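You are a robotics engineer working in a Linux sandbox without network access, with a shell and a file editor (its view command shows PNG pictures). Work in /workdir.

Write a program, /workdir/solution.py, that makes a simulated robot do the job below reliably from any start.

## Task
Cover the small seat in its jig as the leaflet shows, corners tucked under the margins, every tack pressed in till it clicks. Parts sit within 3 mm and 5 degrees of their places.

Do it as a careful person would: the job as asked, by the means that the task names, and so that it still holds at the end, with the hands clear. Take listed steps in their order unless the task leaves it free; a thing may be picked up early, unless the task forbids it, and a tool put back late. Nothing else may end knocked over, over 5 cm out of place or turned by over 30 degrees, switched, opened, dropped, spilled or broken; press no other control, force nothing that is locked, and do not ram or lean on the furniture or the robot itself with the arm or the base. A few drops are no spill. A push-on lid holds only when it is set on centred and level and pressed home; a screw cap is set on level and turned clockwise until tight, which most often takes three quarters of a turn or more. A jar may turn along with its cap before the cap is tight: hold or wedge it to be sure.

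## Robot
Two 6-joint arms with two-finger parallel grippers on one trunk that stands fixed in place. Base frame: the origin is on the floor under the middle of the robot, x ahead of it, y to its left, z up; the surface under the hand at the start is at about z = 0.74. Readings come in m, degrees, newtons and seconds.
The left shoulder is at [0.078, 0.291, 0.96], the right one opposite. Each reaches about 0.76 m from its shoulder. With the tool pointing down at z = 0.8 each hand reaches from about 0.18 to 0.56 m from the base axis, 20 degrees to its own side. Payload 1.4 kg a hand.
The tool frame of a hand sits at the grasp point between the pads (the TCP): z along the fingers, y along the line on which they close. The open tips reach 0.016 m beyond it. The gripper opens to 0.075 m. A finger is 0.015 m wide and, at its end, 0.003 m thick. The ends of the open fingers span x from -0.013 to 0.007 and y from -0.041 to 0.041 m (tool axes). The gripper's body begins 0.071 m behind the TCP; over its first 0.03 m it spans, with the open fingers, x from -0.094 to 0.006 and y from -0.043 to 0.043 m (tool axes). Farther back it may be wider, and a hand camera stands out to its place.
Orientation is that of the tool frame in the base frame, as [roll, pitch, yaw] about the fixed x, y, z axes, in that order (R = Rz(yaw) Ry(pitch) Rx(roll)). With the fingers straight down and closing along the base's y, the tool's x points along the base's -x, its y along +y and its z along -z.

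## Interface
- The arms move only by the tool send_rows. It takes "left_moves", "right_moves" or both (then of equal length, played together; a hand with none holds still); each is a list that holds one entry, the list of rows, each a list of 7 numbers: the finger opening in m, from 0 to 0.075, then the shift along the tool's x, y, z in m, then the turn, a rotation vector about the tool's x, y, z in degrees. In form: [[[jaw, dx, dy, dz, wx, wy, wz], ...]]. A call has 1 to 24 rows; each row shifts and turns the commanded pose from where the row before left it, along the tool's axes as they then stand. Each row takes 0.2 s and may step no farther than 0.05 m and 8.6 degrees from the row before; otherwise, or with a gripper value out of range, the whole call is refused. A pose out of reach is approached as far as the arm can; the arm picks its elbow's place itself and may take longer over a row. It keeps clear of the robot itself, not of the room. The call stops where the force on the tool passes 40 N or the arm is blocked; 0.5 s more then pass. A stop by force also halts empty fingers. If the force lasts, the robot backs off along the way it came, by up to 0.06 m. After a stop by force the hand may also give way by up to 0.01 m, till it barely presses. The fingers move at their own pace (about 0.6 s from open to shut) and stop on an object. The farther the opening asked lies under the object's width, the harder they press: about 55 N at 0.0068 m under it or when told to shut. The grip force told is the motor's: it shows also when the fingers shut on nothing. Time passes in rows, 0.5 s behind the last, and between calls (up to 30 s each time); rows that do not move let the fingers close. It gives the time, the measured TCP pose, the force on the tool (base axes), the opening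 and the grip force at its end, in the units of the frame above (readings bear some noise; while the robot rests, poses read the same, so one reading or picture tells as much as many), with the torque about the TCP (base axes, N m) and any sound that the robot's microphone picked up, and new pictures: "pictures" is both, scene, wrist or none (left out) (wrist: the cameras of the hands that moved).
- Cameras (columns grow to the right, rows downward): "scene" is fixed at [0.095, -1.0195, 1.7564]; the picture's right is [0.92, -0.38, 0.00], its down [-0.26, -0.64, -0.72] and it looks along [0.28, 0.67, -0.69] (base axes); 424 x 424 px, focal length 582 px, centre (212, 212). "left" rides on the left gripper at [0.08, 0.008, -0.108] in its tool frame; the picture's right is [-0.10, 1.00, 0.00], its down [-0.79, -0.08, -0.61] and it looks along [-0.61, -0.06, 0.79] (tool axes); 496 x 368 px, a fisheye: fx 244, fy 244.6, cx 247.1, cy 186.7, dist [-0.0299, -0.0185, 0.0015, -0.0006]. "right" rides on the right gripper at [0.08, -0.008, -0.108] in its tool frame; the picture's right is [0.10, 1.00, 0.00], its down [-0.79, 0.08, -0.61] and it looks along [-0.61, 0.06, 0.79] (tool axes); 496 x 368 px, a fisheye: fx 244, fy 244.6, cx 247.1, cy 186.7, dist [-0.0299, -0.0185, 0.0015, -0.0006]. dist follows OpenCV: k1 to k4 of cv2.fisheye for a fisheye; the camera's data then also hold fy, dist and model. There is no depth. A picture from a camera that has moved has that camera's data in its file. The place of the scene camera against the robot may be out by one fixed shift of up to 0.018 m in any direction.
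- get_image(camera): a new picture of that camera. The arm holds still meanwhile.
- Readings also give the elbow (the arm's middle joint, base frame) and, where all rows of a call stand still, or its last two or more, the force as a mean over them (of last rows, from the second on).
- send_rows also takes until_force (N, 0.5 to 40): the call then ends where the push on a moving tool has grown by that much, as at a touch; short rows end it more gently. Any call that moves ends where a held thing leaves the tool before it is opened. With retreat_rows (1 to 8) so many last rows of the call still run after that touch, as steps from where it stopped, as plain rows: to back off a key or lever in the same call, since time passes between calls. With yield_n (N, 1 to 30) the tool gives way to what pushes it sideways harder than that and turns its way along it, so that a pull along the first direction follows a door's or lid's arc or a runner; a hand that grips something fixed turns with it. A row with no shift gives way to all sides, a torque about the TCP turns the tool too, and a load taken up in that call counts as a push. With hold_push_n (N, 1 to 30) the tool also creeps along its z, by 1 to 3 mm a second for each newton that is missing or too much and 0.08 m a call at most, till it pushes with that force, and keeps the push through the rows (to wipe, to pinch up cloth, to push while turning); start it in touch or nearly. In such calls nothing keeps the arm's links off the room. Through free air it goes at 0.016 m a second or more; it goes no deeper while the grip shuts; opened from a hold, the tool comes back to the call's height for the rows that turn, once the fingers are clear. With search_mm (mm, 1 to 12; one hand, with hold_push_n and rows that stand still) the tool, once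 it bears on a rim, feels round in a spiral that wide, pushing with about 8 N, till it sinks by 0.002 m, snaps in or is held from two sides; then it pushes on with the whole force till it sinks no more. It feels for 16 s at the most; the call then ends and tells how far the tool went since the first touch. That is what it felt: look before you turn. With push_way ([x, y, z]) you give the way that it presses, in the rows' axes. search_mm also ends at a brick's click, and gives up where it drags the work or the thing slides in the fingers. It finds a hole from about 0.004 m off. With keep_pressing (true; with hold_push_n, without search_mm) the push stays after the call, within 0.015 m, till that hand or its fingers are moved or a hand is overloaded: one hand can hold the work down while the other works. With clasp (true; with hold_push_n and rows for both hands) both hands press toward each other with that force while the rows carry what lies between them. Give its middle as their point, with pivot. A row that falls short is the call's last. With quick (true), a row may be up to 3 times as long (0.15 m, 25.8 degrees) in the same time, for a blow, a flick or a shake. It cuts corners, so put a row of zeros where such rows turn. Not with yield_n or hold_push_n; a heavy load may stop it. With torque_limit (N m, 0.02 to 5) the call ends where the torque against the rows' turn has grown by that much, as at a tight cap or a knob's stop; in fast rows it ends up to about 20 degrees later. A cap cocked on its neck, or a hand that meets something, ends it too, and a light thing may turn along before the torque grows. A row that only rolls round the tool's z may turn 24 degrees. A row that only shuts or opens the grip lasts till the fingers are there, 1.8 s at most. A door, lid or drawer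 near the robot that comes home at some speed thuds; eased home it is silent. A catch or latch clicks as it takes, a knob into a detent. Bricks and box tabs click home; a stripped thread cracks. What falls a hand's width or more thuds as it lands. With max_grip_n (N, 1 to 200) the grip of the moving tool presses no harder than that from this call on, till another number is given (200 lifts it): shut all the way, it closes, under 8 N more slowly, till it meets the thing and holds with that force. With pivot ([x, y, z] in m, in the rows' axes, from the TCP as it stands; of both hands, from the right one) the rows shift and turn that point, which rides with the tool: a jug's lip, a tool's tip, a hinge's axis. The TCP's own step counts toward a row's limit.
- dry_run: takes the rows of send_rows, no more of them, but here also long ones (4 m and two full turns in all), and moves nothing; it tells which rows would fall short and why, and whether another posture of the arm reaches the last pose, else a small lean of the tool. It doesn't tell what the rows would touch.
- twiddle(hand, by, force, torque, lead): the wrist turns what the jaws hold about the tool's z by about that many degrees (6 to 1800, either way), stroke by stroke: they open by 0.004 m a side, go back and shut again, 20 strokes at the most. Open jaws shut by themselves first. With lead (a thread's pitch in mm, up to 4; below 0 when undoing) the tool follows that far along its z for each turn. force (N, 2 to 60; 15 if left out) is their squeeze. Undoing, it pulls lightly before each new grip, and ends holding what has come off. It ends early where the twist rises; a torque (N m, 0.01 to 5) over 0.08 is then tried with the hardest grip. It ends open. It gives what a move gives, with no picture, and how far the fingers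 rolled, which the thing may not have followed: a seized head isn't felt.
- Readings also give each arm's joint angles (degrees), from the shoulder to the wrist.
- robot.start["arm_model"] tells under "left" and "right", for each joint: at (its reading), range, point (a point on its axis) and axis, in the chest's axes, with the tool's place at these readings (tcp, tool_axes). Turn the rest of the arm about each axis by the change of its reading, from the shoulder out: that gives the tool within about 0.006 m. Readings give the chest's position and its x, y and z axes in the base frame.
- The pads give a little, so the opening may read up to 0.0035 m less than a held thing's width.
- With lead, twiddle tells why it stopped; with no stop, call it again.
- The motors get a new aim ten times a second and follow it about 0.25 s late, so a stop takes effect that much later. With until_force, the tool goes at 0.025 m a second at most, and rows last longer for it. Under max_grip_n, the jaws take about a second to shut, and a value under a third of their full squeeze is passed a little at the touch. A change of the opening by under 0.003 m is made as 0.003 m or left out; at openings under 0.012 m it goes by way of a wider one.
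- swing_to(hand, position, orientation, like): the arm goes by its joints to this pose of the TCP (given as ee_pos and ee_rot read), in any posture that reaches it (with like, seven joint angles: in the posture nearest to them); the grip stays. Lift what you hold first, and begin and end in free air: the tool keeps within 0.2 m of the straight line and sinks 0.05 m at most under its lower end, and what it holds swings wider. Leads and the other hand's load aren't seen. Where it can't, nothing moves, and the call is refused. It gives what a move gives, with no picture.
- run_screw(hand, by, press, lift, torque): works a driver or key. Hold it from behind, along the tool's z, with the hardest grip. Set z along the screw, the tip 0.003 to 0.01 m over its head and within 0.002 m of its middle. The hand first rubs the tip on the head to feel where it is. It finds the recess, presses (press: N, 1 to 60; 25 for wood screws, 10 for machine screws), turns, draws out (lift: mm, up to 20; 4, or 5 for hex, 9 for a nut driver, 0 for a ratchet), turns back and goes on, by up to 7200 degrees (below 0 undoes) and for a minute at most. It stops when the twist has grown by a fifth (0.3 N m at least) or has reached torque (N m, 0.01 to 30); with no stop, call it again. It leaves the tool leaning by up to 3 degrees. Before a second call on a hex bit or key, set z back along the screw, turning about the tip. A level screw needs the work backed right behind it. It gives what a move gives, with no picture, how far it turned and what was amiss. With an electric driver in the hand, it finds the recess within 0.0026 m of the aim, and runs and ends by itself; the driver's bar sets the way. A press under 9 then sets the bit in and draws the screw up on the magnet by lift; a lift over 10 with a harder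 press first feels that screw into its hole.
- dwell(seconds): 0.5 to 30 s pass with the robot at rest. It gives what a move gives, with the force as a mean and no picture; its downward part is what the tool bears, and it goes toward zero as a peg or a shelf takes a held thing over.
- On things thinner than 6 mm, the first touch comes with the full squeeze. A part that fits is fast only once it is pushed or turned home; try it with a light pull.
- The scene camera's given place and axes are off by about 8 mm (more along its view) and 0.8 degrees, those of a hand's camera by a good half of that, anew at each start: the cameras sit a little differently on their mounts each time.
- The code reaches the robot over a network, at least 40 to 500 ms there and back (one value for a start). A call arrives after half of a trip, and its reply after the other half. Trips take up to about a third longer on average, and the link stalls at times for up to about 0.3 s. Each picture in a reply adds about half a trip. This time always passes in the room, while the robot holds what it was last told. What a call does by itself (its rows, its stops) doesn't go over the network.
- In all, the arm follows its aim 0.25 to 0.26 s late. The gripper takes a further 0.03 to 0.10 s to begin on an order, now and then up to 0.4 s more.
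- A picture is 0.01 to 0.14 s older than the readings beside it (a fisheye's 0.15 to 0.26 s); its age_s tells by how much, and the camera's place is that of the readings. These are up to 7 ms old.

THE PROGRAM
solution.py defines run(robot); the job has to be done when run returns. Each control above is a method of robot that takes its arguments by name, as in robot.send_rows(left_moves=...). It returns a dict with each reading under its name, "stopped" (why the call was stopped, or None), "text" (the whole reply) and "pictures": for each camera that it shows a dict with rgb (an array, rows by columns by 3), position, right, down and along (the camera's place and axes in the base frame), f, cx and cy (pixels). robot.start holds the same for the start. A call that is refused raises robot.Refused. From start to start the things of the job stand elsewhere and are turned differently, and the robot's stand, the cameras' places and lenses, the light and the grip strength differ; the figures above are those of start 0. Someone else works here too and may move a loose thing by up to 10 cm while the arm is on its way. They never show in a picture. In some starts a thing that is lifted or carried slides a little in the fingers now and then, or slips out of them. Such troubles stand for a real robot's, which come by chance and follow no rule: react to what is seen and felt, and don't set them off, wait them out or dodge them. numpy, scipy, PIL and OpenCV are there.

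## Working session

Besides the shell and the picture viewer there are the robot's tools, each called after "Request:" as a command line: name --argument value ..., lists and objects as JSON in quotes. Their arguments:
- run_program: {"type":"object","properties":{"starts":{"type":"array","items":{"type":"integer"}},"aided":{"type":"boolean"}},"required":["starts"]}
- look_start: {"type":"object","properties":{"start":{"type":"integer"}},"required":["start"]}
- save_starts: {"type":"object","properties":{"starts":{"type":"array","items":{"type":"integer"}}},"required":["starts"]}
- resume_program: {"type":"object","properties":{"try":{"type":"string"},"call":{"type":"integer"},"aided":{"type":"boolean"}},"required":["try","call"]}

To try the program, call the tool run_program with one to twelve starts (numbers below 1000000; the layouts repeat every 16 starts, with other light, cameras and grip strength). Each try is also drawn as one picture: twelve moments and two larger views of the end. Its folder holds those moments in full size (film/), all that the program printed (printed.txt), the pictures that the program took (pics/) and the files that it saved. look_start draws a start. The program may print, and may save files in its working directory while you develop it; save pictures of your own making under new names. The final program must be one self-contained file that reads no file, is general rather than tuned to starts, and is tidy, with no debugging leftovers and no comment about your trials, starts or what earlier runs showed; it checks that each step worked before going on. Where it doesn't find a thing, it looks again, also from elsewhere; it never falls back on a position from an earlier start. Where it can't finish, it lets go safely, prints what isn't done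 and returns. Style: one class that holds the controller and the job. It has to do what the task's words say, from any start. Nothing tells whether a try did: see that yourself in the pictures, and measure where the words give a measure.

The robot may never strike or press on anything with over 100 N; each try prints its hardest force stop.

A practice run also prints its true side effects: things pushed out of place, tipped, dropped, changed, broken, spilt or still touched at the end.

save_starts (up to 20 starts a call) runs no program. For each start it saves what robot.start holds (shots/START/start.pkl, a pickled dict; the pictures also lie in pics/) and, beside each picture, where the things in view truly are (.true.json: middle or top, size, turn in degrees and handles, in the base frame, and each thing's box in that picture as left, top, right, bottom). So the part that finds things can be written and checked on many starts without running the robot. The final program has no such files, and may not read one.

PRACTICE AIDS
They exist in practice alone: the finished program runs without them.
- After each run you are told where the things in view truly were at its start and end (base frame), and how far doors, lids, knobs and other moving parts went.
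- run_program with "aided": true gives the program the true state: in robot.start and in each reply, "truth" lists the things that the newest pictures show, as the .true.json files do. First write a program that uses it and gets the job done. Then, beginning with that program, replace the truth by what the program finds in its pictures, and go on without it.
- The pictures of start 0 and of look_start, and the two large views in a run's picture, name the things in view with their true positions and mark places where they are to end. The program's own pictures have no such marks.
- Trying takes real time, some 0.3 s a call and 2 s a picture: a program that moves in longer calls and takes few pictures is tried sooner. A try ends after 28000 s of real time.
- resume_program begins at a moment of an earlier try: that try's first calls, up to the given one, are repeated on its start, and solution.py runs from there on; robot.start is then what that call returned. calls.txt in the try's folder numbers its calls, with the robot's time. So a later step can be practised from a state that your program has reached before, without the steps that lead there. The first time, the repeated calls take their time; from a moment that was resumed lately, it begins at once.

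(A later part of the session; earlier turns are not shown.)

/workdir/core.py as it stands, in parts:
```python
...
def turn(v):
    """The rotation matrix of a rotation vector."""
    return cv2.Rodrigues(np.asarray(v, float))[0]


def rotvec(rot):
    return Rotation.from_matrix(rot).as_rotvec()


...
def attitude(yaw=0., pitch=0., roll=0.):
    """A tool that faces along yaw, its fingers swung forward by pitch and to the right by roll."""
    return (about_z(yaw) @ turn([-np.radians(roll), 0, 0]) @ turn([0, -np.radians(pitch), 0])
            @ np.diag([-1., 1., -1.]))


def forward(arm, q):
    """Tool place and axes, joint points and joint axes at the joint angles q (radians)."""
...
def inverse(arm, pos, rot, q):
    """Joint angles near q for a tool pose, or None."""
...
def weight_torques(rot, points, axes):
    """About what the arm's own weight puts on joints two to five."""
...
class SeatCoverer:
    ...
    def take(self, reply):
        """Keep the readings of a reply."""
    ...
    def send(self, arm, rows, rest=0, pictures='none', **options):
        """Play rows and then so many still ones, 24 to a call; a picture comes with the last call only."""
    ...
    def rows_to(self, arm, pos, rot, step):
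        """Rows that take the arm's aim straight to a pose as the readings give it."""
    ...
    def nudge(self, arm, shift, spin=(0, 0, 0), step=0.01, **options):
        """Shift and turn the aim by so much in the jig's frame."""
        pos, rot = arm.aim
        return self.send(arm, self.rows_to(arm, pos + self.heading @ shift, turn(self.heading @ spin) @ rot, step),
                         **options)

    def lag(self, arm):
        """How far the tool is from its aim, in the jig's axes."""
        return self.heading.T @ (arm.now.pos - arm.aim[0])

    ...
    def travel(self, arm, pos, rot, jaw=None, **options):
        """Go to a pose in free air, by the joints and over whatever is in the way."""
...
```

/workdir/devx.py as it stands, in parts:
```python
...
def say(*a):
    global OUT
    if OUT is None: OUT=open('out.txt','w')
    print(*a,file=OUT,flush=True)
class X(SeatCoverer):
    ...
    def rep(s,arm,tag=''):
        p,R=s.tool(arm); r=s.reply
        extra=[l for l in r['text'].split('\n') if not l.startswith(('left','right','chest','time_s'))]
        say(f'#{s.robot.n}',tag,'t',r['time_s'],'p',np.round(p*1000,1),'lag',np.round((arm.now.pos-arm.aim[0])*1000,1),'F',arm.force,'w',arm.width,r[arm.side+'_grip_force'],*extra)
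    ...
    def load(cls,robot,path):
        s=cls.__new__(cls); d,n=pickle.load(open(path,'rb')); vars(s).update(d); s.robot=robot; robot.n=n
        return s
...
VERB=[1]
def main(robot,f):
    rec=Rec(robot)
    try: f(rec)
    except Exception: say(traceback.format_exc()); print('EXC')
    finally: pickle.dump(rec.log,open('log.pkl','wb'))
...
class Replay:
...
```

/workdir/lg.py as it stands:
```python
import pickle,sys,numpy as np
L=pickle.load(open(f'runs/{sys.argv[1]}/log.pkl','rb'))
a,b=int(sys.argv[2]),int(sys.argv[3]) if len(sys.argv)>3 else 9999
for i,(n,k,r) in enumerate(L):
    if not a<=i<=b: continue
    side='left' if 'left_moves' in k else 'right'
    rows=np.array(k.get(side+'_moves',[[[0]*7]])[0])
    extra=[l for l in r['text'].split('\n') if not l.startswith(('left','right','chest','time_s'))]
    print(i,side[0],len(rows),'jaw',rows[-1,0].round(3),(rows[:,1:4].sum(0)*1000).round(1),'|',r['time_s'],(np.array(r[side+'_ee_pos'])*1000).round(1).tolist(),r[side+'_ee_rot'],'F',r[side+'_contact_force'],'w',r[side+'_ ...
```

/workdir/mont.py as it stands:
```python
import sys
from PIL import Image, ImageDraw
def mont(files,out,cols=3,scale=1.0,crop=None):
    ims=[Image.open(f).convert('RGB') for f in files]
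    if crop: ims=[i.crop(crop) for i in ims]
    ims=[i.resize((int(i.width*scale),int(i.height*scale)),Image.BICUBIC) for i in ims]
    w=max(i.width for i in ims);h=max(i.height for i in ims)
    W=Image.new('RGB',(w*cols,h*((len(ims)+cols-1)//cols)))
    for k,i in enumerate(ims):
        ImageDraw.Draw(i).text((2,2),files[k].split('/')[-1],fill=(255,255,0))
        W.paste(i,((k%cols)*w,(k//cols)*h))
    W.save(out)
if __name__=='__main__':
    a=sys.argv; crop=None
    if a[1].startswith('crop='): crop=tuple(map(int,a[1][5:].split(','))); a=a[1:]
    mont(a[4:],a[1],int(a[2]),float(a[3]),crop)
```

```bash
cd /workdir && cat > jl.py <<'E'
from devx import *
run=sys.argv[1]; a0=int(sys.argv[2]); b0=int(sys.argv[3])
rp=Replay(run); s=SeatCoverer(rp); last={}
for i,(n,k,r) in enumerate(rp.log[1:],1):
    s.take(r)
    for side,a in s.arms.items():
        if side+'_moves' not in k: continue
        p,R=a.aim
        for row in k[side+'_moves'][0]:
            p=p+R@row[1:4]; R=R@turn(np.radians(row[4:]))
        a.aim=p,R
        if r['stopped']: a.aim=a.now.pos,a.now.rot
        p0,r0=forward(a,a.now.q)[:2]
        wide=Bag(**{**vars(a),'low':a.low-0.2,'high':a.high+0.2})
        q=inverse(wide,a.aim[0]-a.now.pos+p0,a.aim[1]@a.now.rot.T@r0,a.now.q)
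        if q is None: print(i,'none'); continue
        if a0<=i<=b0 and side in last: print(i,side[0],'dcmd',np.degrees(q-last[side][0]).round(2),'dq',np.degrees(a.now.q-last[side][1]).round(2),'err',np.degrees(a.now.q-q).round(2),((a.now.pos-a.aim[0])*1000).round(1))
        last[side]=q,a.now.q
E
python3 jl.py 015_start0 25 40;python3 jl.py 015_start4 28 46
```

```text
25 l dcmd [-31.11  -6.91  21.19  -9.54  -4.2   -5.  ] dq [-31.1  -7.2  21.3  -9.4  -4.2  -5.1] err [-0.14 -0.35 -0.18  0.39 -0.14 -0.18] [0.3 0.8 3.1]
26 l dcmd [-0.18  3.51  2.5  -5.84 -0.04 -0.14] dq [ 0.   3.6  2.4 -5.9  0.1  0. ] err [ 0.04 -0.26 -0.28  0.34  0.   -0.04] [ 1.  -0.5  3. ]
27 l dcmd [-0.06  0.18  0.39 -0.55 -0.01 -0.01] dq [ 0.   0.   0.5 -0.6  0.   0. ] err [ 0.1  -0.44 -0.17  0.29  0.01 -0.03] [ 0.9 -0.9  3.9]
28 l dcmd [-0.11  0.22 -0.14  0.14  0.01  0.04] dq [-0.1  0.2  0.1 -0.3  0.   0. ] err [ 0.11 -0.46  0.08 -0.15  0.   -0.07] [ 1.1 -1.1  3.5]
29 l dcmd [ 0.08  2.34  1.23 -3.68 -0.01  0.04] dq [ 0.1  2.6  0.9 -3.2  0.   0. ] err [ 0.13 -0.21 -0.26  0.33  0.02 -0.11] [ 0.8 -1.1  2.4]
30 l dcmd [-0.09 -0.04 -0.04  0.06 -0.04 -0.1 ] dq [ 0.   0.   0.1 -0.3  0.2  0.2] err [ 0.21 -0.17 -0.11 -0.03  0.26  0.19] [ 1.1 -1.4  2. ]
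31 l dcmd [ 0.2  -9.7  -8.19 17.61  0.3   0.21] dq [ 0.  -9.  -7.7 17.6  0.   0. ] err [ 0.01  0.54  0.38 -0.04 -0.04 -0.01] [-2.6  0.3 -6.4]
32 l dcmd [ 34.37  37.54 -67.41  37.48  16.53  31.16] dq [ 34.2  37.  -66.6  37.5  16.1  31. ] err [-0.16 -0.    1.2  -0.02 -0.47 -0.18] [-2.5  3.  -7. ]
33 l dcmd [ 0.19  1.77 -4.6   2.03  0.26  0.11] dq [ 0.2  1.8 -5.3  2.2  0.5  0.4] err [-0.15  0.03  0.49  0.15 -0.23  0.12] [-0.9  2.  -3.5]
34 l dcmd [ 0.06 -1.72  3.97 -2.12 -0.02 -0.16] dq [ 0.1 -0.1  1.7 -0.7  0.   0. ] err [-0.11  1.66 -1.77  1.56 -0.21  0.28] [-1.5  2.  -8.5]
35 l dcmd [-0.01 -0.54  0.24 -0.15 -0.05 -0.17] dq [ 0.  -1.6  2.4 -1.4 -0.1 -0.4] err [-0.09  0.6   0.39  0.31 -0.26  0.05] [-2.1  2.3 -8.7]
36 l dcmd [-0.02  0.23 -0.66  0.26  0.02  0.16] dq [ 0.   0.1 -1.5  0.5  0.   0.1] err [-0.07  0.47 -0.45  0.55 -0.28 -0.01] [-0.9  0.9 -3. ]
28 r dcmd [ 0.05  0.41  7.03 -7.38  0.16  0.02] dq [ 0.   0.3  6.8 -7.3  0.1  0. ] err [-0.08  0.19 -1.3   1.   -0.28 -0.04] [0.9 0.7 4.1]
29 r dcmd [ 0.04  1.87  3.33 -5.18  0.22 -0.15] dq [ 0.1  1.8  3.5 -5.5  0.6  0. ] err [-0.02  0.12 -1.14  0.68  0.09  0.11] [1.8 1.2 4.7]
30 r dcmd [ 0.02 -0.14  1.06 -0.76 -0.05 -0.1 ] dq [ 0.  -0.1  2.1 -1.3  0.   0. ] err [-0.04  0.15 -0.09  0.14  0.14  0.21] [ 0.2 -0.9 -1.2]
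31 r dcmd [ 0.07  0.36 -1.66  1.28 -0.04  0.05] dq [ 0.1  0.3 -2.2  1.4  0.   0. ] err [-0.01  0.1  -0.63  0.26  0.18  0.16] [1.5 0.7 2.6]
32 r dcmd [-0.05 -0.4   1.38 -0.88 -0.11 -0.1 ] dq [ 0.   0.   0.8 -0.7 -0.2 -0.4] err [ 0.04  0.49 -1.21  0.44  0.09 -0.14] [1.6 1.8 1.6]
33 r dcmd [-0.04 -0.2   0.12  0.1   0.04  0.18] dq [-0.1 -0.2  0.8 -0.3  0.   0. ] err [-0.02  0.49 -0.53  0.04  0.06 -0.32] [ 0.9  0.2 -1.9]
34 r dcmd [-0.07  1.79  0.22 -1.96  0.05  0.  ] dq [-0.1  1.1  0.7 -2.   0.   0. ] err [-0.05 -0.2  -0.05 -0.    0.   -0.32] [ 0.9 -0.1  2.4]
35 r dcmd [-0.02 -0.09  0.    0.03 -0.05 -0.02] dq [ 0.   0.2 -0.5  0.2  0.   0.2] err [-0.03  0.09 -0.56  0.17  0.06 -0.1 ] [1.4 0.7 2.2]
36 r dcmd [ -0.11  -2.3  -16.43  18.34  -0.03  -0.17] dq [ -0.1  -2.4 -14.6  17.8  -0.1  -0.1] err [-0.02 -0.    1.27 -0.37 -0.02 -0.03] [-1.8 -2.  -7.5]
37 r dcmd [-31.18 -46.76  82.8  -41.73 -21.1  -23.94] dq [-31.  -46.   81.3 -40.9 -20.6 -23.8] err [ 0.17  0.75 -0.23  0.45  0.48  0.11] [-1.3 -0.3 -5.5]
38 r dcmd [-0.1  -0.54 -0.08 -0.01 -0.36 -0.02] dq [-0.2 -0.3  0.   0.1 -0.7 -0.1] err [ 0.06  1.   -0.14  0.56  0.14  0.03] [-2.5 -0.5 -8.2]
39 r dcmd [ 0.07 -0.27  0.   -0.2   0.11  0.03] dq [ 0.  -0.3  0.  -0.1  0.   0. ] err [-0.    0.97 -0.15  0.66  0.03  0.  ] [-2.7 -0.8 -8.2]
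40 r dcmd [  0.03   6.77   4.37 -10.09   0.24   0.03] dq [  0.1   5.9   4.4 -10.1   0.4   0. ] err [ 0.07  0.1  -0.12  0.64  0.19 -0.03] [-1.7 -0.5 -1.6]
41 r dcmd [ 0.04 -0.07 -0.02 -0.31 -0.13  0.09] dq [ 0.   0.1  0.  -0.5 -0.1  0.1] err [ 0.03  0.27 -0.11  0.46  0.22 -0.02] [-1.4 -0.8 -2.6]
42 r dcmd [ 0.09 -0.24  0.03  0.06 -0.08 -0.02] dq [ 0.1 -0.1  0.   0.1  0.   0. ] err [ 0.04  0.41 -0.14  0.5   0.3  -0.  ] [-1.6 -1.  -3.7]
43 r dcmd [ 0.08 -0.14  0.06 -0.05  0.05  0.05] dq [0.  0.  0.  0.1 0.  0. ] err [-0.04  0.56 -0.2   0.65  0.26 -0.06] [-1.9 -1.6 -4.8]
44 r dcmd [ 0.01 -0.08 -0.04  0.03 -0.08 -0.02] dq [ 0.   0.   0.1 -0.2  0.   0. ] err [-0.05  0.64 -0.05  0.42  0.34 -0.04] [-2.1 -2.  -5.7]
45 r dcmd [ 0.04  7.66  2.26 -9.04  0.4  -0.01] dq [ 0.1  3.9  2.4 -8.   0.2  0.7] err [ 0.01 -3.12  0.09  1.46  0.14  0.67] [ 3.1  0.9 20.3]
46 r dcmd [-0.04  0.1   0.07 -0.1  -0.01  0.01] dq [ 0.   2.4 -0.4 -2.3 -0.1  0. ] err [ 0.05 -0.81 -0.38 -0.74  0.05  0.66] [ 7.3  2.5 10.3]
```

```bash
cd /workdir && python3 mont.py v/a.png 3 1 runs/015_start1/pics/036_left.png runs/015_start1/pics/046_left.png runs/015_start0/pics/044_left.png runs/015_start0/pics/046_left.png runs/015_start4/pics/053_right.png runs/015_start4/pics/063_right.png
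```

```text
(no output)
```

View /workdir/v/a.png

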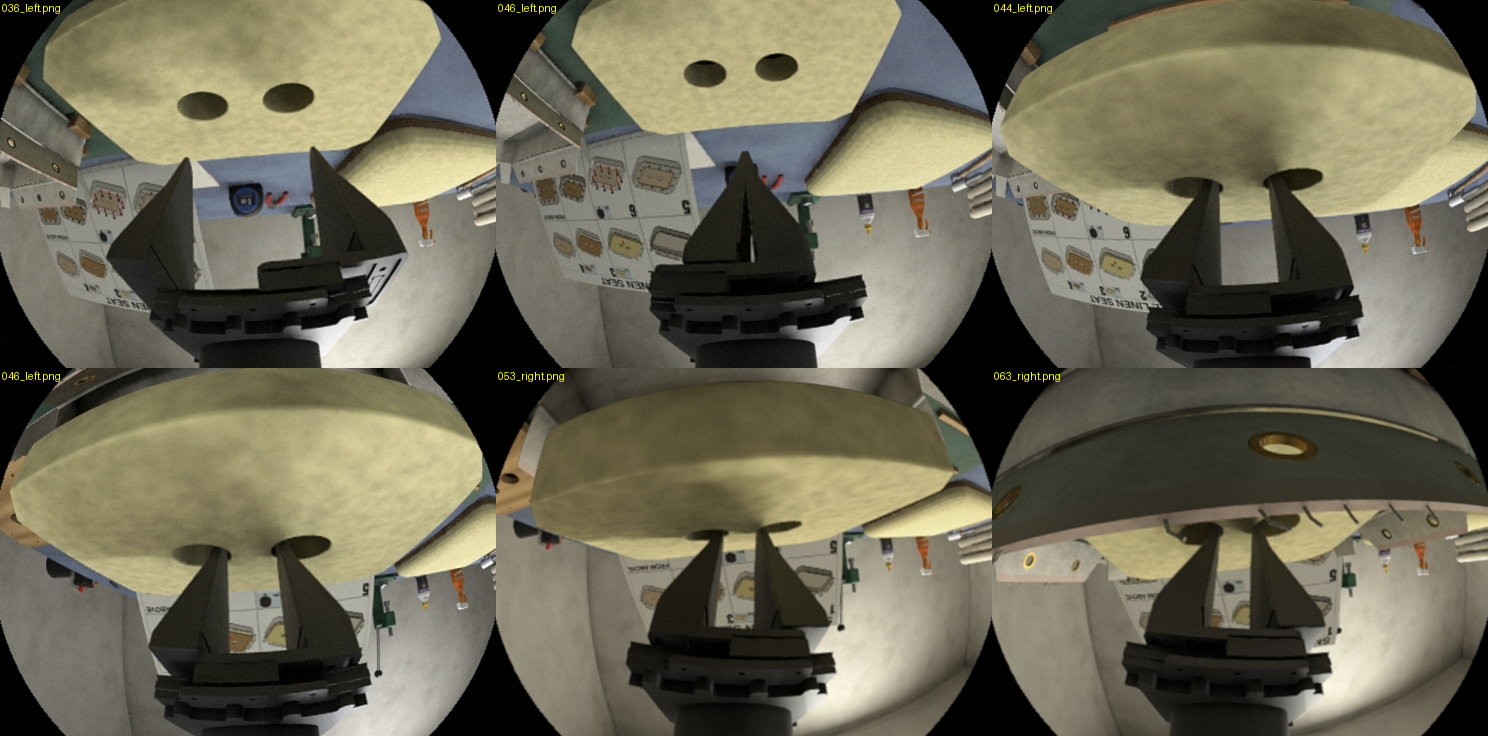

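```bash
cd /workdir && python3 - <<'E'
import pickle
L=pickle.load(open('runs/015_start4/log.pkl','rb'))
for t in L[-1][2]['truth']:
    if 'cover' in t['name']: print(t)
E
cat > solution.py <<'E'
import sys; sys.path.insert(0,'/workdir')
from devx import *
def job(r):
    s=X.load(r,'/workdir/runs/015_start0/surveyed.pkl'); a=s.arms['left']; VERB[0]=0
    R=attitude(-35,33); P=np.array([0.0,-0.01,0.11])
    s.travel(a,P+[0,0,0.03],R); s.rep(a,'travel')
    for i in range(3): s.send(a,[],rest=1); s.rep(a,'rest')
    for d in ([0,0,-0.015],[0,0,-0.004],[0.002,0,0],[-0.002,0,0],[0,0.002,0],[0,-0.002,0],[0.002,0,-0.003],[-0.002,0,-0.003]):
        s.nudge(a,np.array(d)); s.rep(a,str(d))
        s.send(a,[],rest=1); s.rep(a,'   rest1')
        s.send(a,[],rest=4); s.rep(a,'   rest4')
def run(robot): main(robot,job)
E
```

```text
{'name': 'sewn linen cover', 'centre': [0.511, -0.179, 0.774], 'size': [0.246, 0.196, 0.043], 'yaw': -90.0, 'tilt': 0, 'foot_top_z': [0.752, 0.795]}
{'name': 'covering jig', 'centre': [0.48, -0.18, 0.753], 'size': [0.88, 0.36, 0.027], 'yaw': -90.0, 'tilt': 0, 'foot_top_z': [0.74, 0.767]}
```

Request:
resume_program --try "015_start0" --call 24

```text
start 0: the program ran to its end; ended at 103 s after 28 calls; force stops 0; side effects: none; picture: runs/016_start0/film.png
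truly, at the start (base frame, m): firm foam slab middle [0.535, 0.225, 0.775], turned -90.0 degrees; drilled seat ply middle [0.535, -0.385, 0.765], turned -90.0 degrees; press tack middle [0.369, 0.065, 0.76], turned 102.0 degrees; press tack middle [0.4, 0.233, 0.76], turned 176.0 degrees; press tack middle [0.331, 0.334, 0.76], turned -90.0 degrees; press tack middle [0.453, 0.385, 0.748], turned 67.0 degrees; press tack middle [0.41, 0.267, 0.76], turned 49.0 degrees; press tack middle [0.34, -0.099, 0.76], turned -162.0 degrees; press tack middle [0.287, -0.024, 0.751], turned 170.0 degrees; press tack middle [0.334, -0.478, 0.76], turned 177.0 degrees; press tack middle [0.323, -0.291, 0.76], turned -22.0 degrees; press tack middle [0.315, -0.232, 0.76], turned -87.0 degrees; front linen margin middle [0.403, -0.08, 0.812], turned to -35.1 degrees (shut -60.0, open 93.0); front right linen corner middle [0.418, -0.197, 0.811], turned to -35.1 degrees (shut -60.0, open 93.0); front left linen corner middle [0.418, 0.037, 0.811], turned to -35.1 degrees (shut -60.0, open 93.0); right linen margin middle [0.51, -0.211, 0.812], turned to -35.1 degrees (shut -60.0, open 93.0)
truly, at the end (base frame, m): firm foam slab middle [0.535, 0.225, 0.775], turned -90.0 degrees; drilled seat ply middle [0.535, -0.385, 0.765], turned -90.0 degrees; press tack middle [0.331, 0.334, 0.76], turned -90.0 degrees; press tack middle [0.41, 0.267, 0.76], turned 49.0 degrees; press tack middle [0.34, -0.099, 0.76], turned -162.0 degrees; press tack middle [0.287, -0.024, 0.751], turned 170.0 degrees; press tack middle [0.334, -0.478, 0.76], turned 177.0 degrees; press tack middle [0.323, -0.291, 0.76], turned -22.0 degrees; press tack middle [0.315, -0.232, 0.76], turned -87.0 degrees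; sewn linen cover middle [0.51, -0.08, 0.774], turned -90.0 degrees; front linen margin middle [0.403, -0.08, 0.812], turned to -35.1 degrees (shut -60.0, open 93.0); back linen margin middle [0.616, -0.08, 0.812], turned to -35.1 degrees (shut -60.0, open 93.0); covering jig middle [0.48, -0.08, 0.753], turned -90.0 degrees; right linen margin middle [0.51, -0.211, 0.812], turned to -35.1 degrees (shut -60.0, open 93.0); left linen margin middle [0.51, 0.051, 0.812], turned to -35.1 degrees (shut -60.0, open 93.0); front right linen corner middle [0.418, -0.197, 0.811], turned to -35.1 degrees (shut -60.0, open 93.0)
truly, parts that move: front linen margin turns from -60 (shut) to 93 (open) degrees: -35.1 at the start, -35.1 to -35.1 on the way, -35.1 at the end; front right linen corner turns from -60 (shut) to 93 (open) degrees: -35.1 at the start, -35.1 to -35.1 on the way, -35.1 at the end; front left linen corner turns from -60 (shut) to 93 (open) degrees: -35.1 at the start, -35.1 to -35.1 on the way, -35.1 at the end; right linen margin turns from -60 (shut) to 93 (open) degrees: -35.1 at the start, -35.1 to -35.1 on the way, -35.1 at the end; left linen margin turns from -60 (shut) to 93 (open) degrees: -35.1 at the start, -35.1 to -35.1 on the way, -35.1 at the end; back left linen corner turns from -60 (shut) to 93 (open) degrees: -35.1 at the start, -35.1 to -35.1 on the way, -35.1 at the end; yellow air stapler magazine slide slides from 0 (shut) to 110 (open) mm: 0 at the start, 0 to 0 on the way, 0 at the end; back right linen corner turns from -60 (shut) to 93 (open) degrees: -35.1 at the start, -35.1 to -35.1 on the way, -35.1 at the end
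```

```bash
cd /workdir && cut -c1-130 runs/016_start0/out.txt; python3 lg.py 016_start0 1 1 q
```

```text
#25 travel t 75.3 p [  1.5  -9.4 143.1] lag [1.4 0.5 3.2] F [-1.1944  0.7094 -0.2   ] w 0.0751 0.0
#26 rest t 76.2 p [  1.5  -9.4 143.2] lag [1.4 0.5 3.3] F [-2.592   1.0205 -1.4   ] w 0.0751 0.1
#27 rest t 77.0 p [  1.5  -9.4 143.2] lag [1.4 0.5 3.3] F [-1.0889  1.4086 -0.3   ] w 0.0751 0.0
#28 rest t 77.8 p [  1.6  -9.4 143.2] lag [1.4 0.5 3.3] F [-0.9874  1.6078 -0.1   ] w 0.0751 0.0
#29 [0, 0, -0.015] t 78.9 p [  0.5  -7.6 121.3] lag [ 0.8  2.3 -3.7] F [-0.4905  1.2039 -0.1   ] w 0.0751 0.0
#30    rest1 t 79.7 p [  0.5  -7.6 121.1] lag [ 0.4  1.9 -3.9] F [ 0.4992 -0.1039 -0.2   ] w 0.0751 0.1
#31    rest4 t 81.1 p [  0.5  -7.6 121.2] lag [ 0.4  1.9 -3.8] F [0.9008 0.0929 0.2   ] w 0.0751 0.0
#32 [0, 0, -0.004] t 82.1 p [  0.2  -8.7 118.6] lag [ 0.1  0.7 -2.4] F [ 4.6683 -4.0369  0.2   ] w 0.0751 0.1
#33    rest1 t 82.9 p [  0.1  -8.2 117.5] lag [ 0.4  1.7 -3.5] F [ 1.7968 -0.4142  0.4   ] w 0.0751 0.2
#34    rest4 t 84.4 p [  0.1  -8.2 117.6] lag [ 0.4  1.7 -3.4] F [ 0.885 -1.907  0.   ] w 0.0751 0.1
#35 [0.002, 0, 0] t 85.2 p [  0.7  -8.3 119. ] lag [-1.   1.5 -2. ] F [-0.0953  0.6008 -1.2   ] w 0.0751 0.1
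#36    rest1 t 86.1 p [  0.7  -8.3 119.1] lag [-1.   1.5 -1.9] F [-1.4921  1.0118 -0.6   ] w 0.0751 0.0
#37    rest4 t 87.5 p [  0.7  -8.3 119.2] lag [-1.   1.5 -1.8] F [-1.2913  1.1102 -0.4   ] w 0.0751 0.0
#38 [-0.002, 0, 0] t 88.3 p [  0.3  -8.8 118.9] lag [ 0.6  1.1 -2. ] F [-0.6968  0.4055 -0.3   ] w 0.0751 0.0
#39    rest1 t 89.2 p [  0.3  -8.7 119. ] lag [ 0.6  1.2 -2. ] F [-0.2055 -0.6984 -0.1   ] w 0.0751 0.0
#40    rest4 t 90.6 p [  0.3  -8.8 119. ] lag [ 0.6  1.1 -2. ] F [ 0.0921 -1.0008 -0.1   ] w 0.0751 0.1
#41 [0, 0.002, 0] t 91.5 p [ -0.3  -6.8 117.5] lag [ 0.8  1.9 -3.6] F [ 1.9731 -3.4157 -0.8   ] w 0.0751 0.0
#42    rest1 t 92.3 p [ -0.7  -7.1 117. ] lag [-0.3  0.8 -4.1] F [ 0.6913 -1.1055 -0.5   ] w 0.0751 0.0
#43    rest4 t 94.0 p [ -0.7  -7.1 117.1] lag [-0.3  0.8 -4. ] F [ 1.2968 -0.4102 -0.5   ] w 0.0751 0.1
#44 [0, -0.002, 0] t 94.8 p [ -0.2  -8.5 120.3] lag [-0.2  1.  -0.7] F [-1.2905  1.2102 -0.5   ] w 0.0751 0.0
#45    rest1 t 95.7 p [ -0.   -8.5 120.4] lag [-0.1  1.  -0.6] F [-0.0929  0.9008 -0.3   ] w 0.0751 0.0
#46    rest4 t 97.2 p [ -0.   -8.5 120.4] lag [-0.1  1.  -0.6] F [-0.9913  1.1078 -0.5   ] w 0.0751 0.1
#47 [0.002, 0, -0.003] t 98.0 p [  1.6  -8.9 120.5] lag [-0.1  0.9  2.6] F [ 4.0786 -2.7322 -0.3   ] w 0.0751 0.1
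#48    rest1 t 98.8 p [  1.5  -9.  120.1] lag [-0.2  0.9  2.2] F [ 0.496  -0.5039  0.1   ] w 0.0751 0.2
#49    rest4 t 100.3 p [  1.5  -9.  120.1] lag [-0.2  0.9  2.2] F [-0.2992  0.1024  0.5   ] w 0.0751 0.0
#50 [-0.002, 0, -0.003] t 101.1 p [ -0.7  -7.3 110.7] lag [-0.7  2.1 -4.4] F [ 2.1921 -1.0173  0.4   ] w 0.0751 0.1
#51    rest1 t 102.0 p [ -0.7  -7.1 110.4] lag [-0.7  2.2 -4.7] F [ 0.8882 -1.507  -0.9   ] w 0.0751 0.1
#52    rest4 t 103.4 p [ -0.7  -7.2 110.5] lag [-0.7  2.2 -4.6] F [-0.1087 -1.0992 -0.1   ] w 0.0751 0.0
1 l 9 jaw 0.075 [-40.3 -27.1  31.1] | 75.3 [509.0, -97.3, 903.1] [-179.8, 36.1, 142.7] F [-1.2, 0.7, -0.2] w 0.0751 0.0 [41.9, 57.4, 0.0, 41.6, 45.0, 92.5, 3.7] []
```

```bash
cd /workdir && python3 jl.py 016_start0 1 30 | awk 'NR%3==1||1' | cut -c1-175 | sed -n '4,40p'; cat > t15.py <<'E'
from devx import *
import glob
D=[]
for run in ['015_start0','015_start1','015_start4','014_start4','013_start0','013_start1','013_start4','008_start14']:
    rp=Replay(run); s=SeatCoverer(rp); last={}
    for i,(n,k,r) in enumerate(rp.log[1:],1):
        if 'left_joint angles' not in r: continue
        s.take(r)
        for side,a in s.arms.items():
            if side+'_moves' not in k: continue
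            p,R=a.aim; path=[]
            for row in k[side+'_moves'][0]:
                p=p+R@row[1:4]; R=R@turn(np.radians(row[4:]))
                if np.abs(row[1:]).max()>0: path.append((p,R))
            a.aim=p,R
            if r['stopped']: a.aim=a.now.pos,a.now.rot; continue
            if len(path)<4 or r[side+'_grip_force']>3: continue
            p0,r0,pts,ax=forward(a,a.now.q)
            wide=Bag(**{**vars(a),'low':a.low-0.2,'high':a.high+0.2})
            f=lambda P:inverse(wide,P[0]-a.now.pos+p0,P[1]@a.now.rot.T@r0,a.now.q)
            q,q1=f(path[-1]),f(path[-2])
            if q is None or q1 is None: continue
            D.append(np.r_[np.degrees(q-q1),np.degrees(a.now.q-q),weight_torques(r0,pts,ax),int(run[-1]),side=='left'])
D=np.array(D); print(len(D))
im=np.full((500,1500,3),255,np.uint8)
for j in range(6):
    ox,oy=(j%3)*500+250,(j//3)*250+125
    cv2.line(im,(ox-240,oy),(ox+240,oy),(200,200,200)); cv2.line(im,(ox,oy-120),(ox,oy+120),(200,200,200))
    for y in (-1,-.5,.5,1): cv2.line(im,(ox-5,int(oy-y*100)),(ox+5,int(oy-y*100)),(0,0,0))
    for d in D: cv2.circle(im,(int(ox+d[j]*30),int(oy-d[6+j]*100)),2,[(255,0,0),(0,160,0),0,0,(0,0,255)][int(d[-2])],-1 if d[-1] else 1)
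cv2.imwrite('v/a.png',im)
E
python3 t15.py
```

```text
175Traceback (most recent call last):
  File "/workdir/jl.py", line 3, in <module>
    rp=Replay(run); s=SeatCoverer(rp); last={}
                      ~~~~~~~~~~~^^^^
  File "/workdir/core.py", line 354, in __init__
    self.arms = {side: self.make_arm(side, k) for k, side in enumerate(SIDES)}
                       ~~~~~~~~~~~~~^^^^^^^^^
  File "/workdir/core.py", line 378, in make_arm
    model, picture = start['arm_model'][side], start['pictures'][side]
                                               ~~~~~~~~~~~~~~~~~^^^^^^
KeyError: 'right'
```

View /workdir/v/a.png

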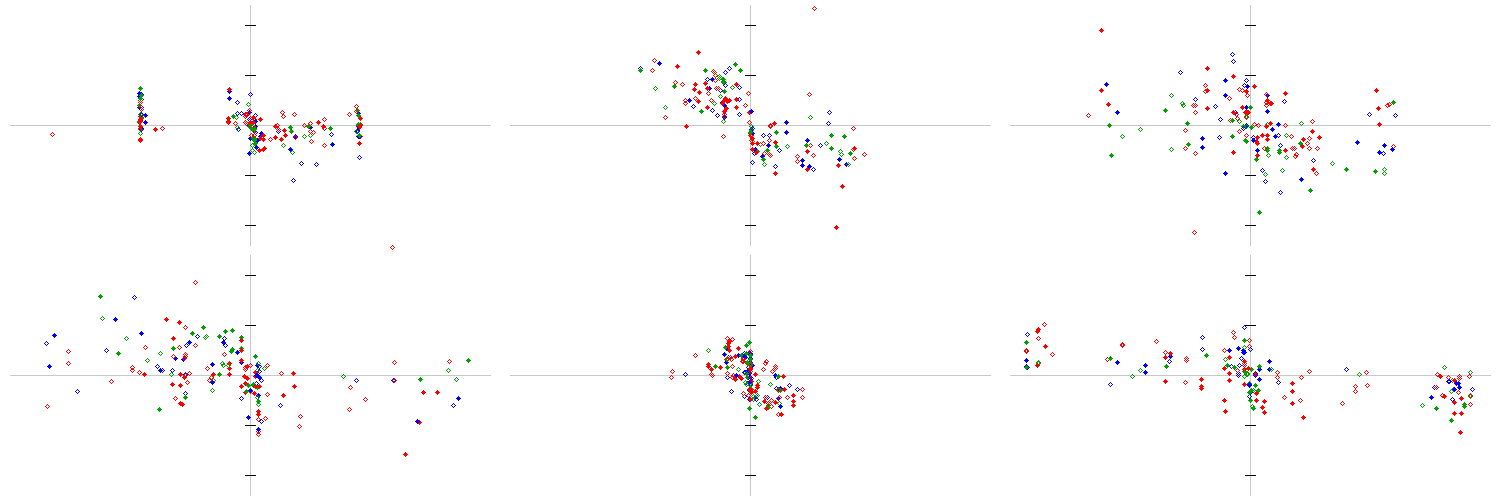

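```bash
cd /workdir && cat > solution.py <<'E'
import sys; sys.path.insert(0,'/workdir')
from devx import *
def wob(s,a,shift,amp,n,per):
    p,R=a.aim; p=p+shift; rows=[]
    for k in range(n+1):
        A=np.radians(amp)*(1-k/n); ph=2*np.pi*k/per
        v=A*np.array([np.cos(ph),np.sin(ph),0.5*np.cos(ph)]) if per>2 else A*np.cos(ph)*np.array([0.6,0.8,0.4])
        rows+=s.rows_to(a,p,R@turn(v),0.04)
    s.send(a,rows)
def job(r):
    s=X.load(r,'/workdir/runs/015_start0/surveyed.pkl'); a=s.arms['left']; VERB[0]=0
    for R,P in ((attitude(-35,33),np.array([0.0,-0.01,0.13])),(attitude(-10,10),np.array([-0.15,0.25,0.06]))):
      s.travel(a,P,R)
      for name,args in (('plain',None),('A',(2.5,12,4)),('B',(3,8,2)),('C',(1.2,8,4)),('D',(2,18,6))):
        L=[]
        for d in ([0,0,-0.012],[0.004,0,0],[0,0.003,0.003],[-0.004,0,0],[0,-0.003,0.009],[0.002,0.001,-0.004],[-0.002,-0.001,0.004]):
            if args: wob(s,a,np.array(d),*args)
            else: s.nudge(a,np.array(d),rest=1)
            L.append(np.r_[s.lag(a)*1000,np.degrees(rotvec(a.now.rot@a.aim[1].T))])
        say(name,np.mean(L,0).round(1),np.std(L,0).round(2))
def run(robot): main(robot,job)
E
```

```text
(no output)
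```

Request:
resume_program --try "015_start0" --call 24

```text
start 0: the program ran to its end; ended at 272 s after 72 calls; force stops 0; side effects: none; picture: runs/017_start0/film.png
truly, at the start (base frame, m): firm foam slab middle [0.535, 0.225, 0.775], turned -90.0 degrees; drilled seat ply middle [0.535, -0.385, 0.765], turned -90.0 degrees; press tack middle [0.369, 0.065, 0.76], turned 102.0 degrees; press tack middle [0.4, 0.233, 0.76], turned 176.0 degrees; press tack middle [0.331, 0.334, 0.76], turned -90.0 degrees; press tack middle [0.453, 0.385, 0.748], turned 67.0 degrees; press tack middle [0.41, 0.267, 0.76], turned 49.0 degrees; press tack middle [0.34, -0.099, 0.76], turned -162.0 degrees; press tack middle [0.287, -0.024, 0.751], turned 170.0 degrees; press tack middle [0.334, -0.478, 0.76], turned 177.0 degrees; press tack middle [0.323, -0.291, 0.76], turned -22.0 degrees; press tack middle [0.315, -0.232, 0.76], turned -87.0 degrees; front linen margin middle [0.403, -0.08, 0.812], turned to -35.1 degrees (shut -60.0, open 93.0); front right linen corner middle [0.418, -0.197, 0.811], turned to -35.1 degrees (shut -60.0, open 93.0); front left linen corner middle [0.418, 0.037, 0.811], turned to -35.1 degrees (shut -60.0, open 93.0); right linen margin middle [0.51, -0.211, 0.812], turned to -35.1 degrees (shut -60.0, open 93.0)
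truly, at the end (base frame, m): firm foam slab middle [0.535, 0.225, 0.775], turned -90.0 degrees; drilled seat ply middle [0.535, -0.385, 0.765], turned -90.0 degrees; press tack middle [0.331, 0.334, 0.76], turned -90.0 degrees; press tack middle [0.34, -0.099, 0.76], turned -162.0 degrees; press tack middle [0.287, -0.024, 0.751], turned 170.0 degrees; press tack middle [0.334, -0.478, 0.76], turned 177.0 degrees; press tack middle [0.323, -0.291, 0.76], turned -22.0 degrees; press tack middle [0.315, -0.232, 0.76], turned -87.0 degrees; front left linen corner middle [0.418, 0.037, 0.811], turned to -35.1 degrees (shut -60.0, open 93.0); left linen margin middle [0.51, 0.051, 0.812], turned to -35.1 degrees (shut -60.0, open 93.0); front linen margin middle [0.403, -0.08, 0.812], turned to -35.1 degrees (shut -60.0, open 93.0); back left linen corner middle [0.602, 0.037, 0.811], turned to -35.1 degrees (shut -60.0, open 93.0); covering jig middle [0.48, -0.08, 0.753], turned -90.0 degrees; sewn linen cover middle [0.51, -0.08, 0.774], turned -90.0 degrees; back linen margin middle [0.616, -0.08, 0.812], turned to -35.1 degrees (shut -60.0, open 93.0); front right linen corner middle [0.418, -0.197, 0.811], turned to -35.1 degrees (shut -60.0, open 93.0)
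truly, parts that move: front linen margin turns from -60 (shut) to 93 (open) degrees: -35.1 at the start, -35.1 to -35.1 on the way, -35.1 at the end; front right linen corner turns from -60 (shut) to 93 (open) degrees: -35.1 at the start, -35.1 to -35.1 on the way, -35.1 at the end; front left linen corner turns from -60 (shut) to 93 (open) degrees: -35.1 at the start, -35.1 to -35.1 on the way, -35.1 at the end; right linen margin turns from -60 (shut) to 93 (open) degrees: -35.1 at the start, -35.1 to -35.1 on the way, -35.1 at the end; left linen margin turns from -60 (shut) to 93 (open) degrees: -35.1 at the start, -35.1 to -35.1 on the way, -35.1 at the end; back linen margin turns from -60 (shut) to 93 (open) degrees: -35.1 at the start, -35.1 to -35.1 on the way, -35.1 at the end; back left linen corner turns from -60 (shut) to 93 (open) degrees: -35.1 at the start, -35.1 to -35.1 on the way, -35.1 at the end; back right linen corner turns from -60 (shut) to 93 (open) degrees: -35.1 at the start, -35.1 to -35.1 on the way, -35.1 at the end
```

```bash
cd /workdir && cat runs/017_start0/out.txt
```

```text
plain [ 0.9  0.6 -0.2 -0.1 -0.   0.1] [0.72 0.65 3.2  0.25 0.28 0.08]
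A [-0.2  0.6 -3.4  0.2  0.2 -0. ] [0.8  0.53 2.39 0.15 0.19 0.14]
B [ 0.   0.2 -2.2  0.1  0.  -0.1] [0.43 0.28 0.59 0.06 0.07 0.1 ]
C [ 0.4  0.3 -0.8  0.   0.  -0.1] [0.35 0.44 1.75 0.05 0.13 0.1 ]
D [ 0.3  0.3 -2.6  0.2  0.1 -0. ] [0.37 0.29 1.73 0.12 0.15 0.1 ]
plain [ 0.4  0.6 -1.4  0.1  0.   0. ] [0.92 0.37 1.6  0.09 0.19 0.09]
A [ 0.6  0.1 -0.7  0.1  0.1  0. ] [0.59 0.52 0.85 0.07 0.1  0.13]
B [ 0.4  0.2 -1.1  0.   0.1 -0.1] [0.28 0.36 0.37 0.12 0.12 0.07]
C [ 0.7 -0.5 -0.8  0.1  0.1 -0.1] [0.34 0.38 0.74 0.11 0.08 0.09]
D [ 0.6  0.  -1.3  0.1  0.2 -0. ] [0.38 0.36 0.44 0.08 0.08 0.06]
```

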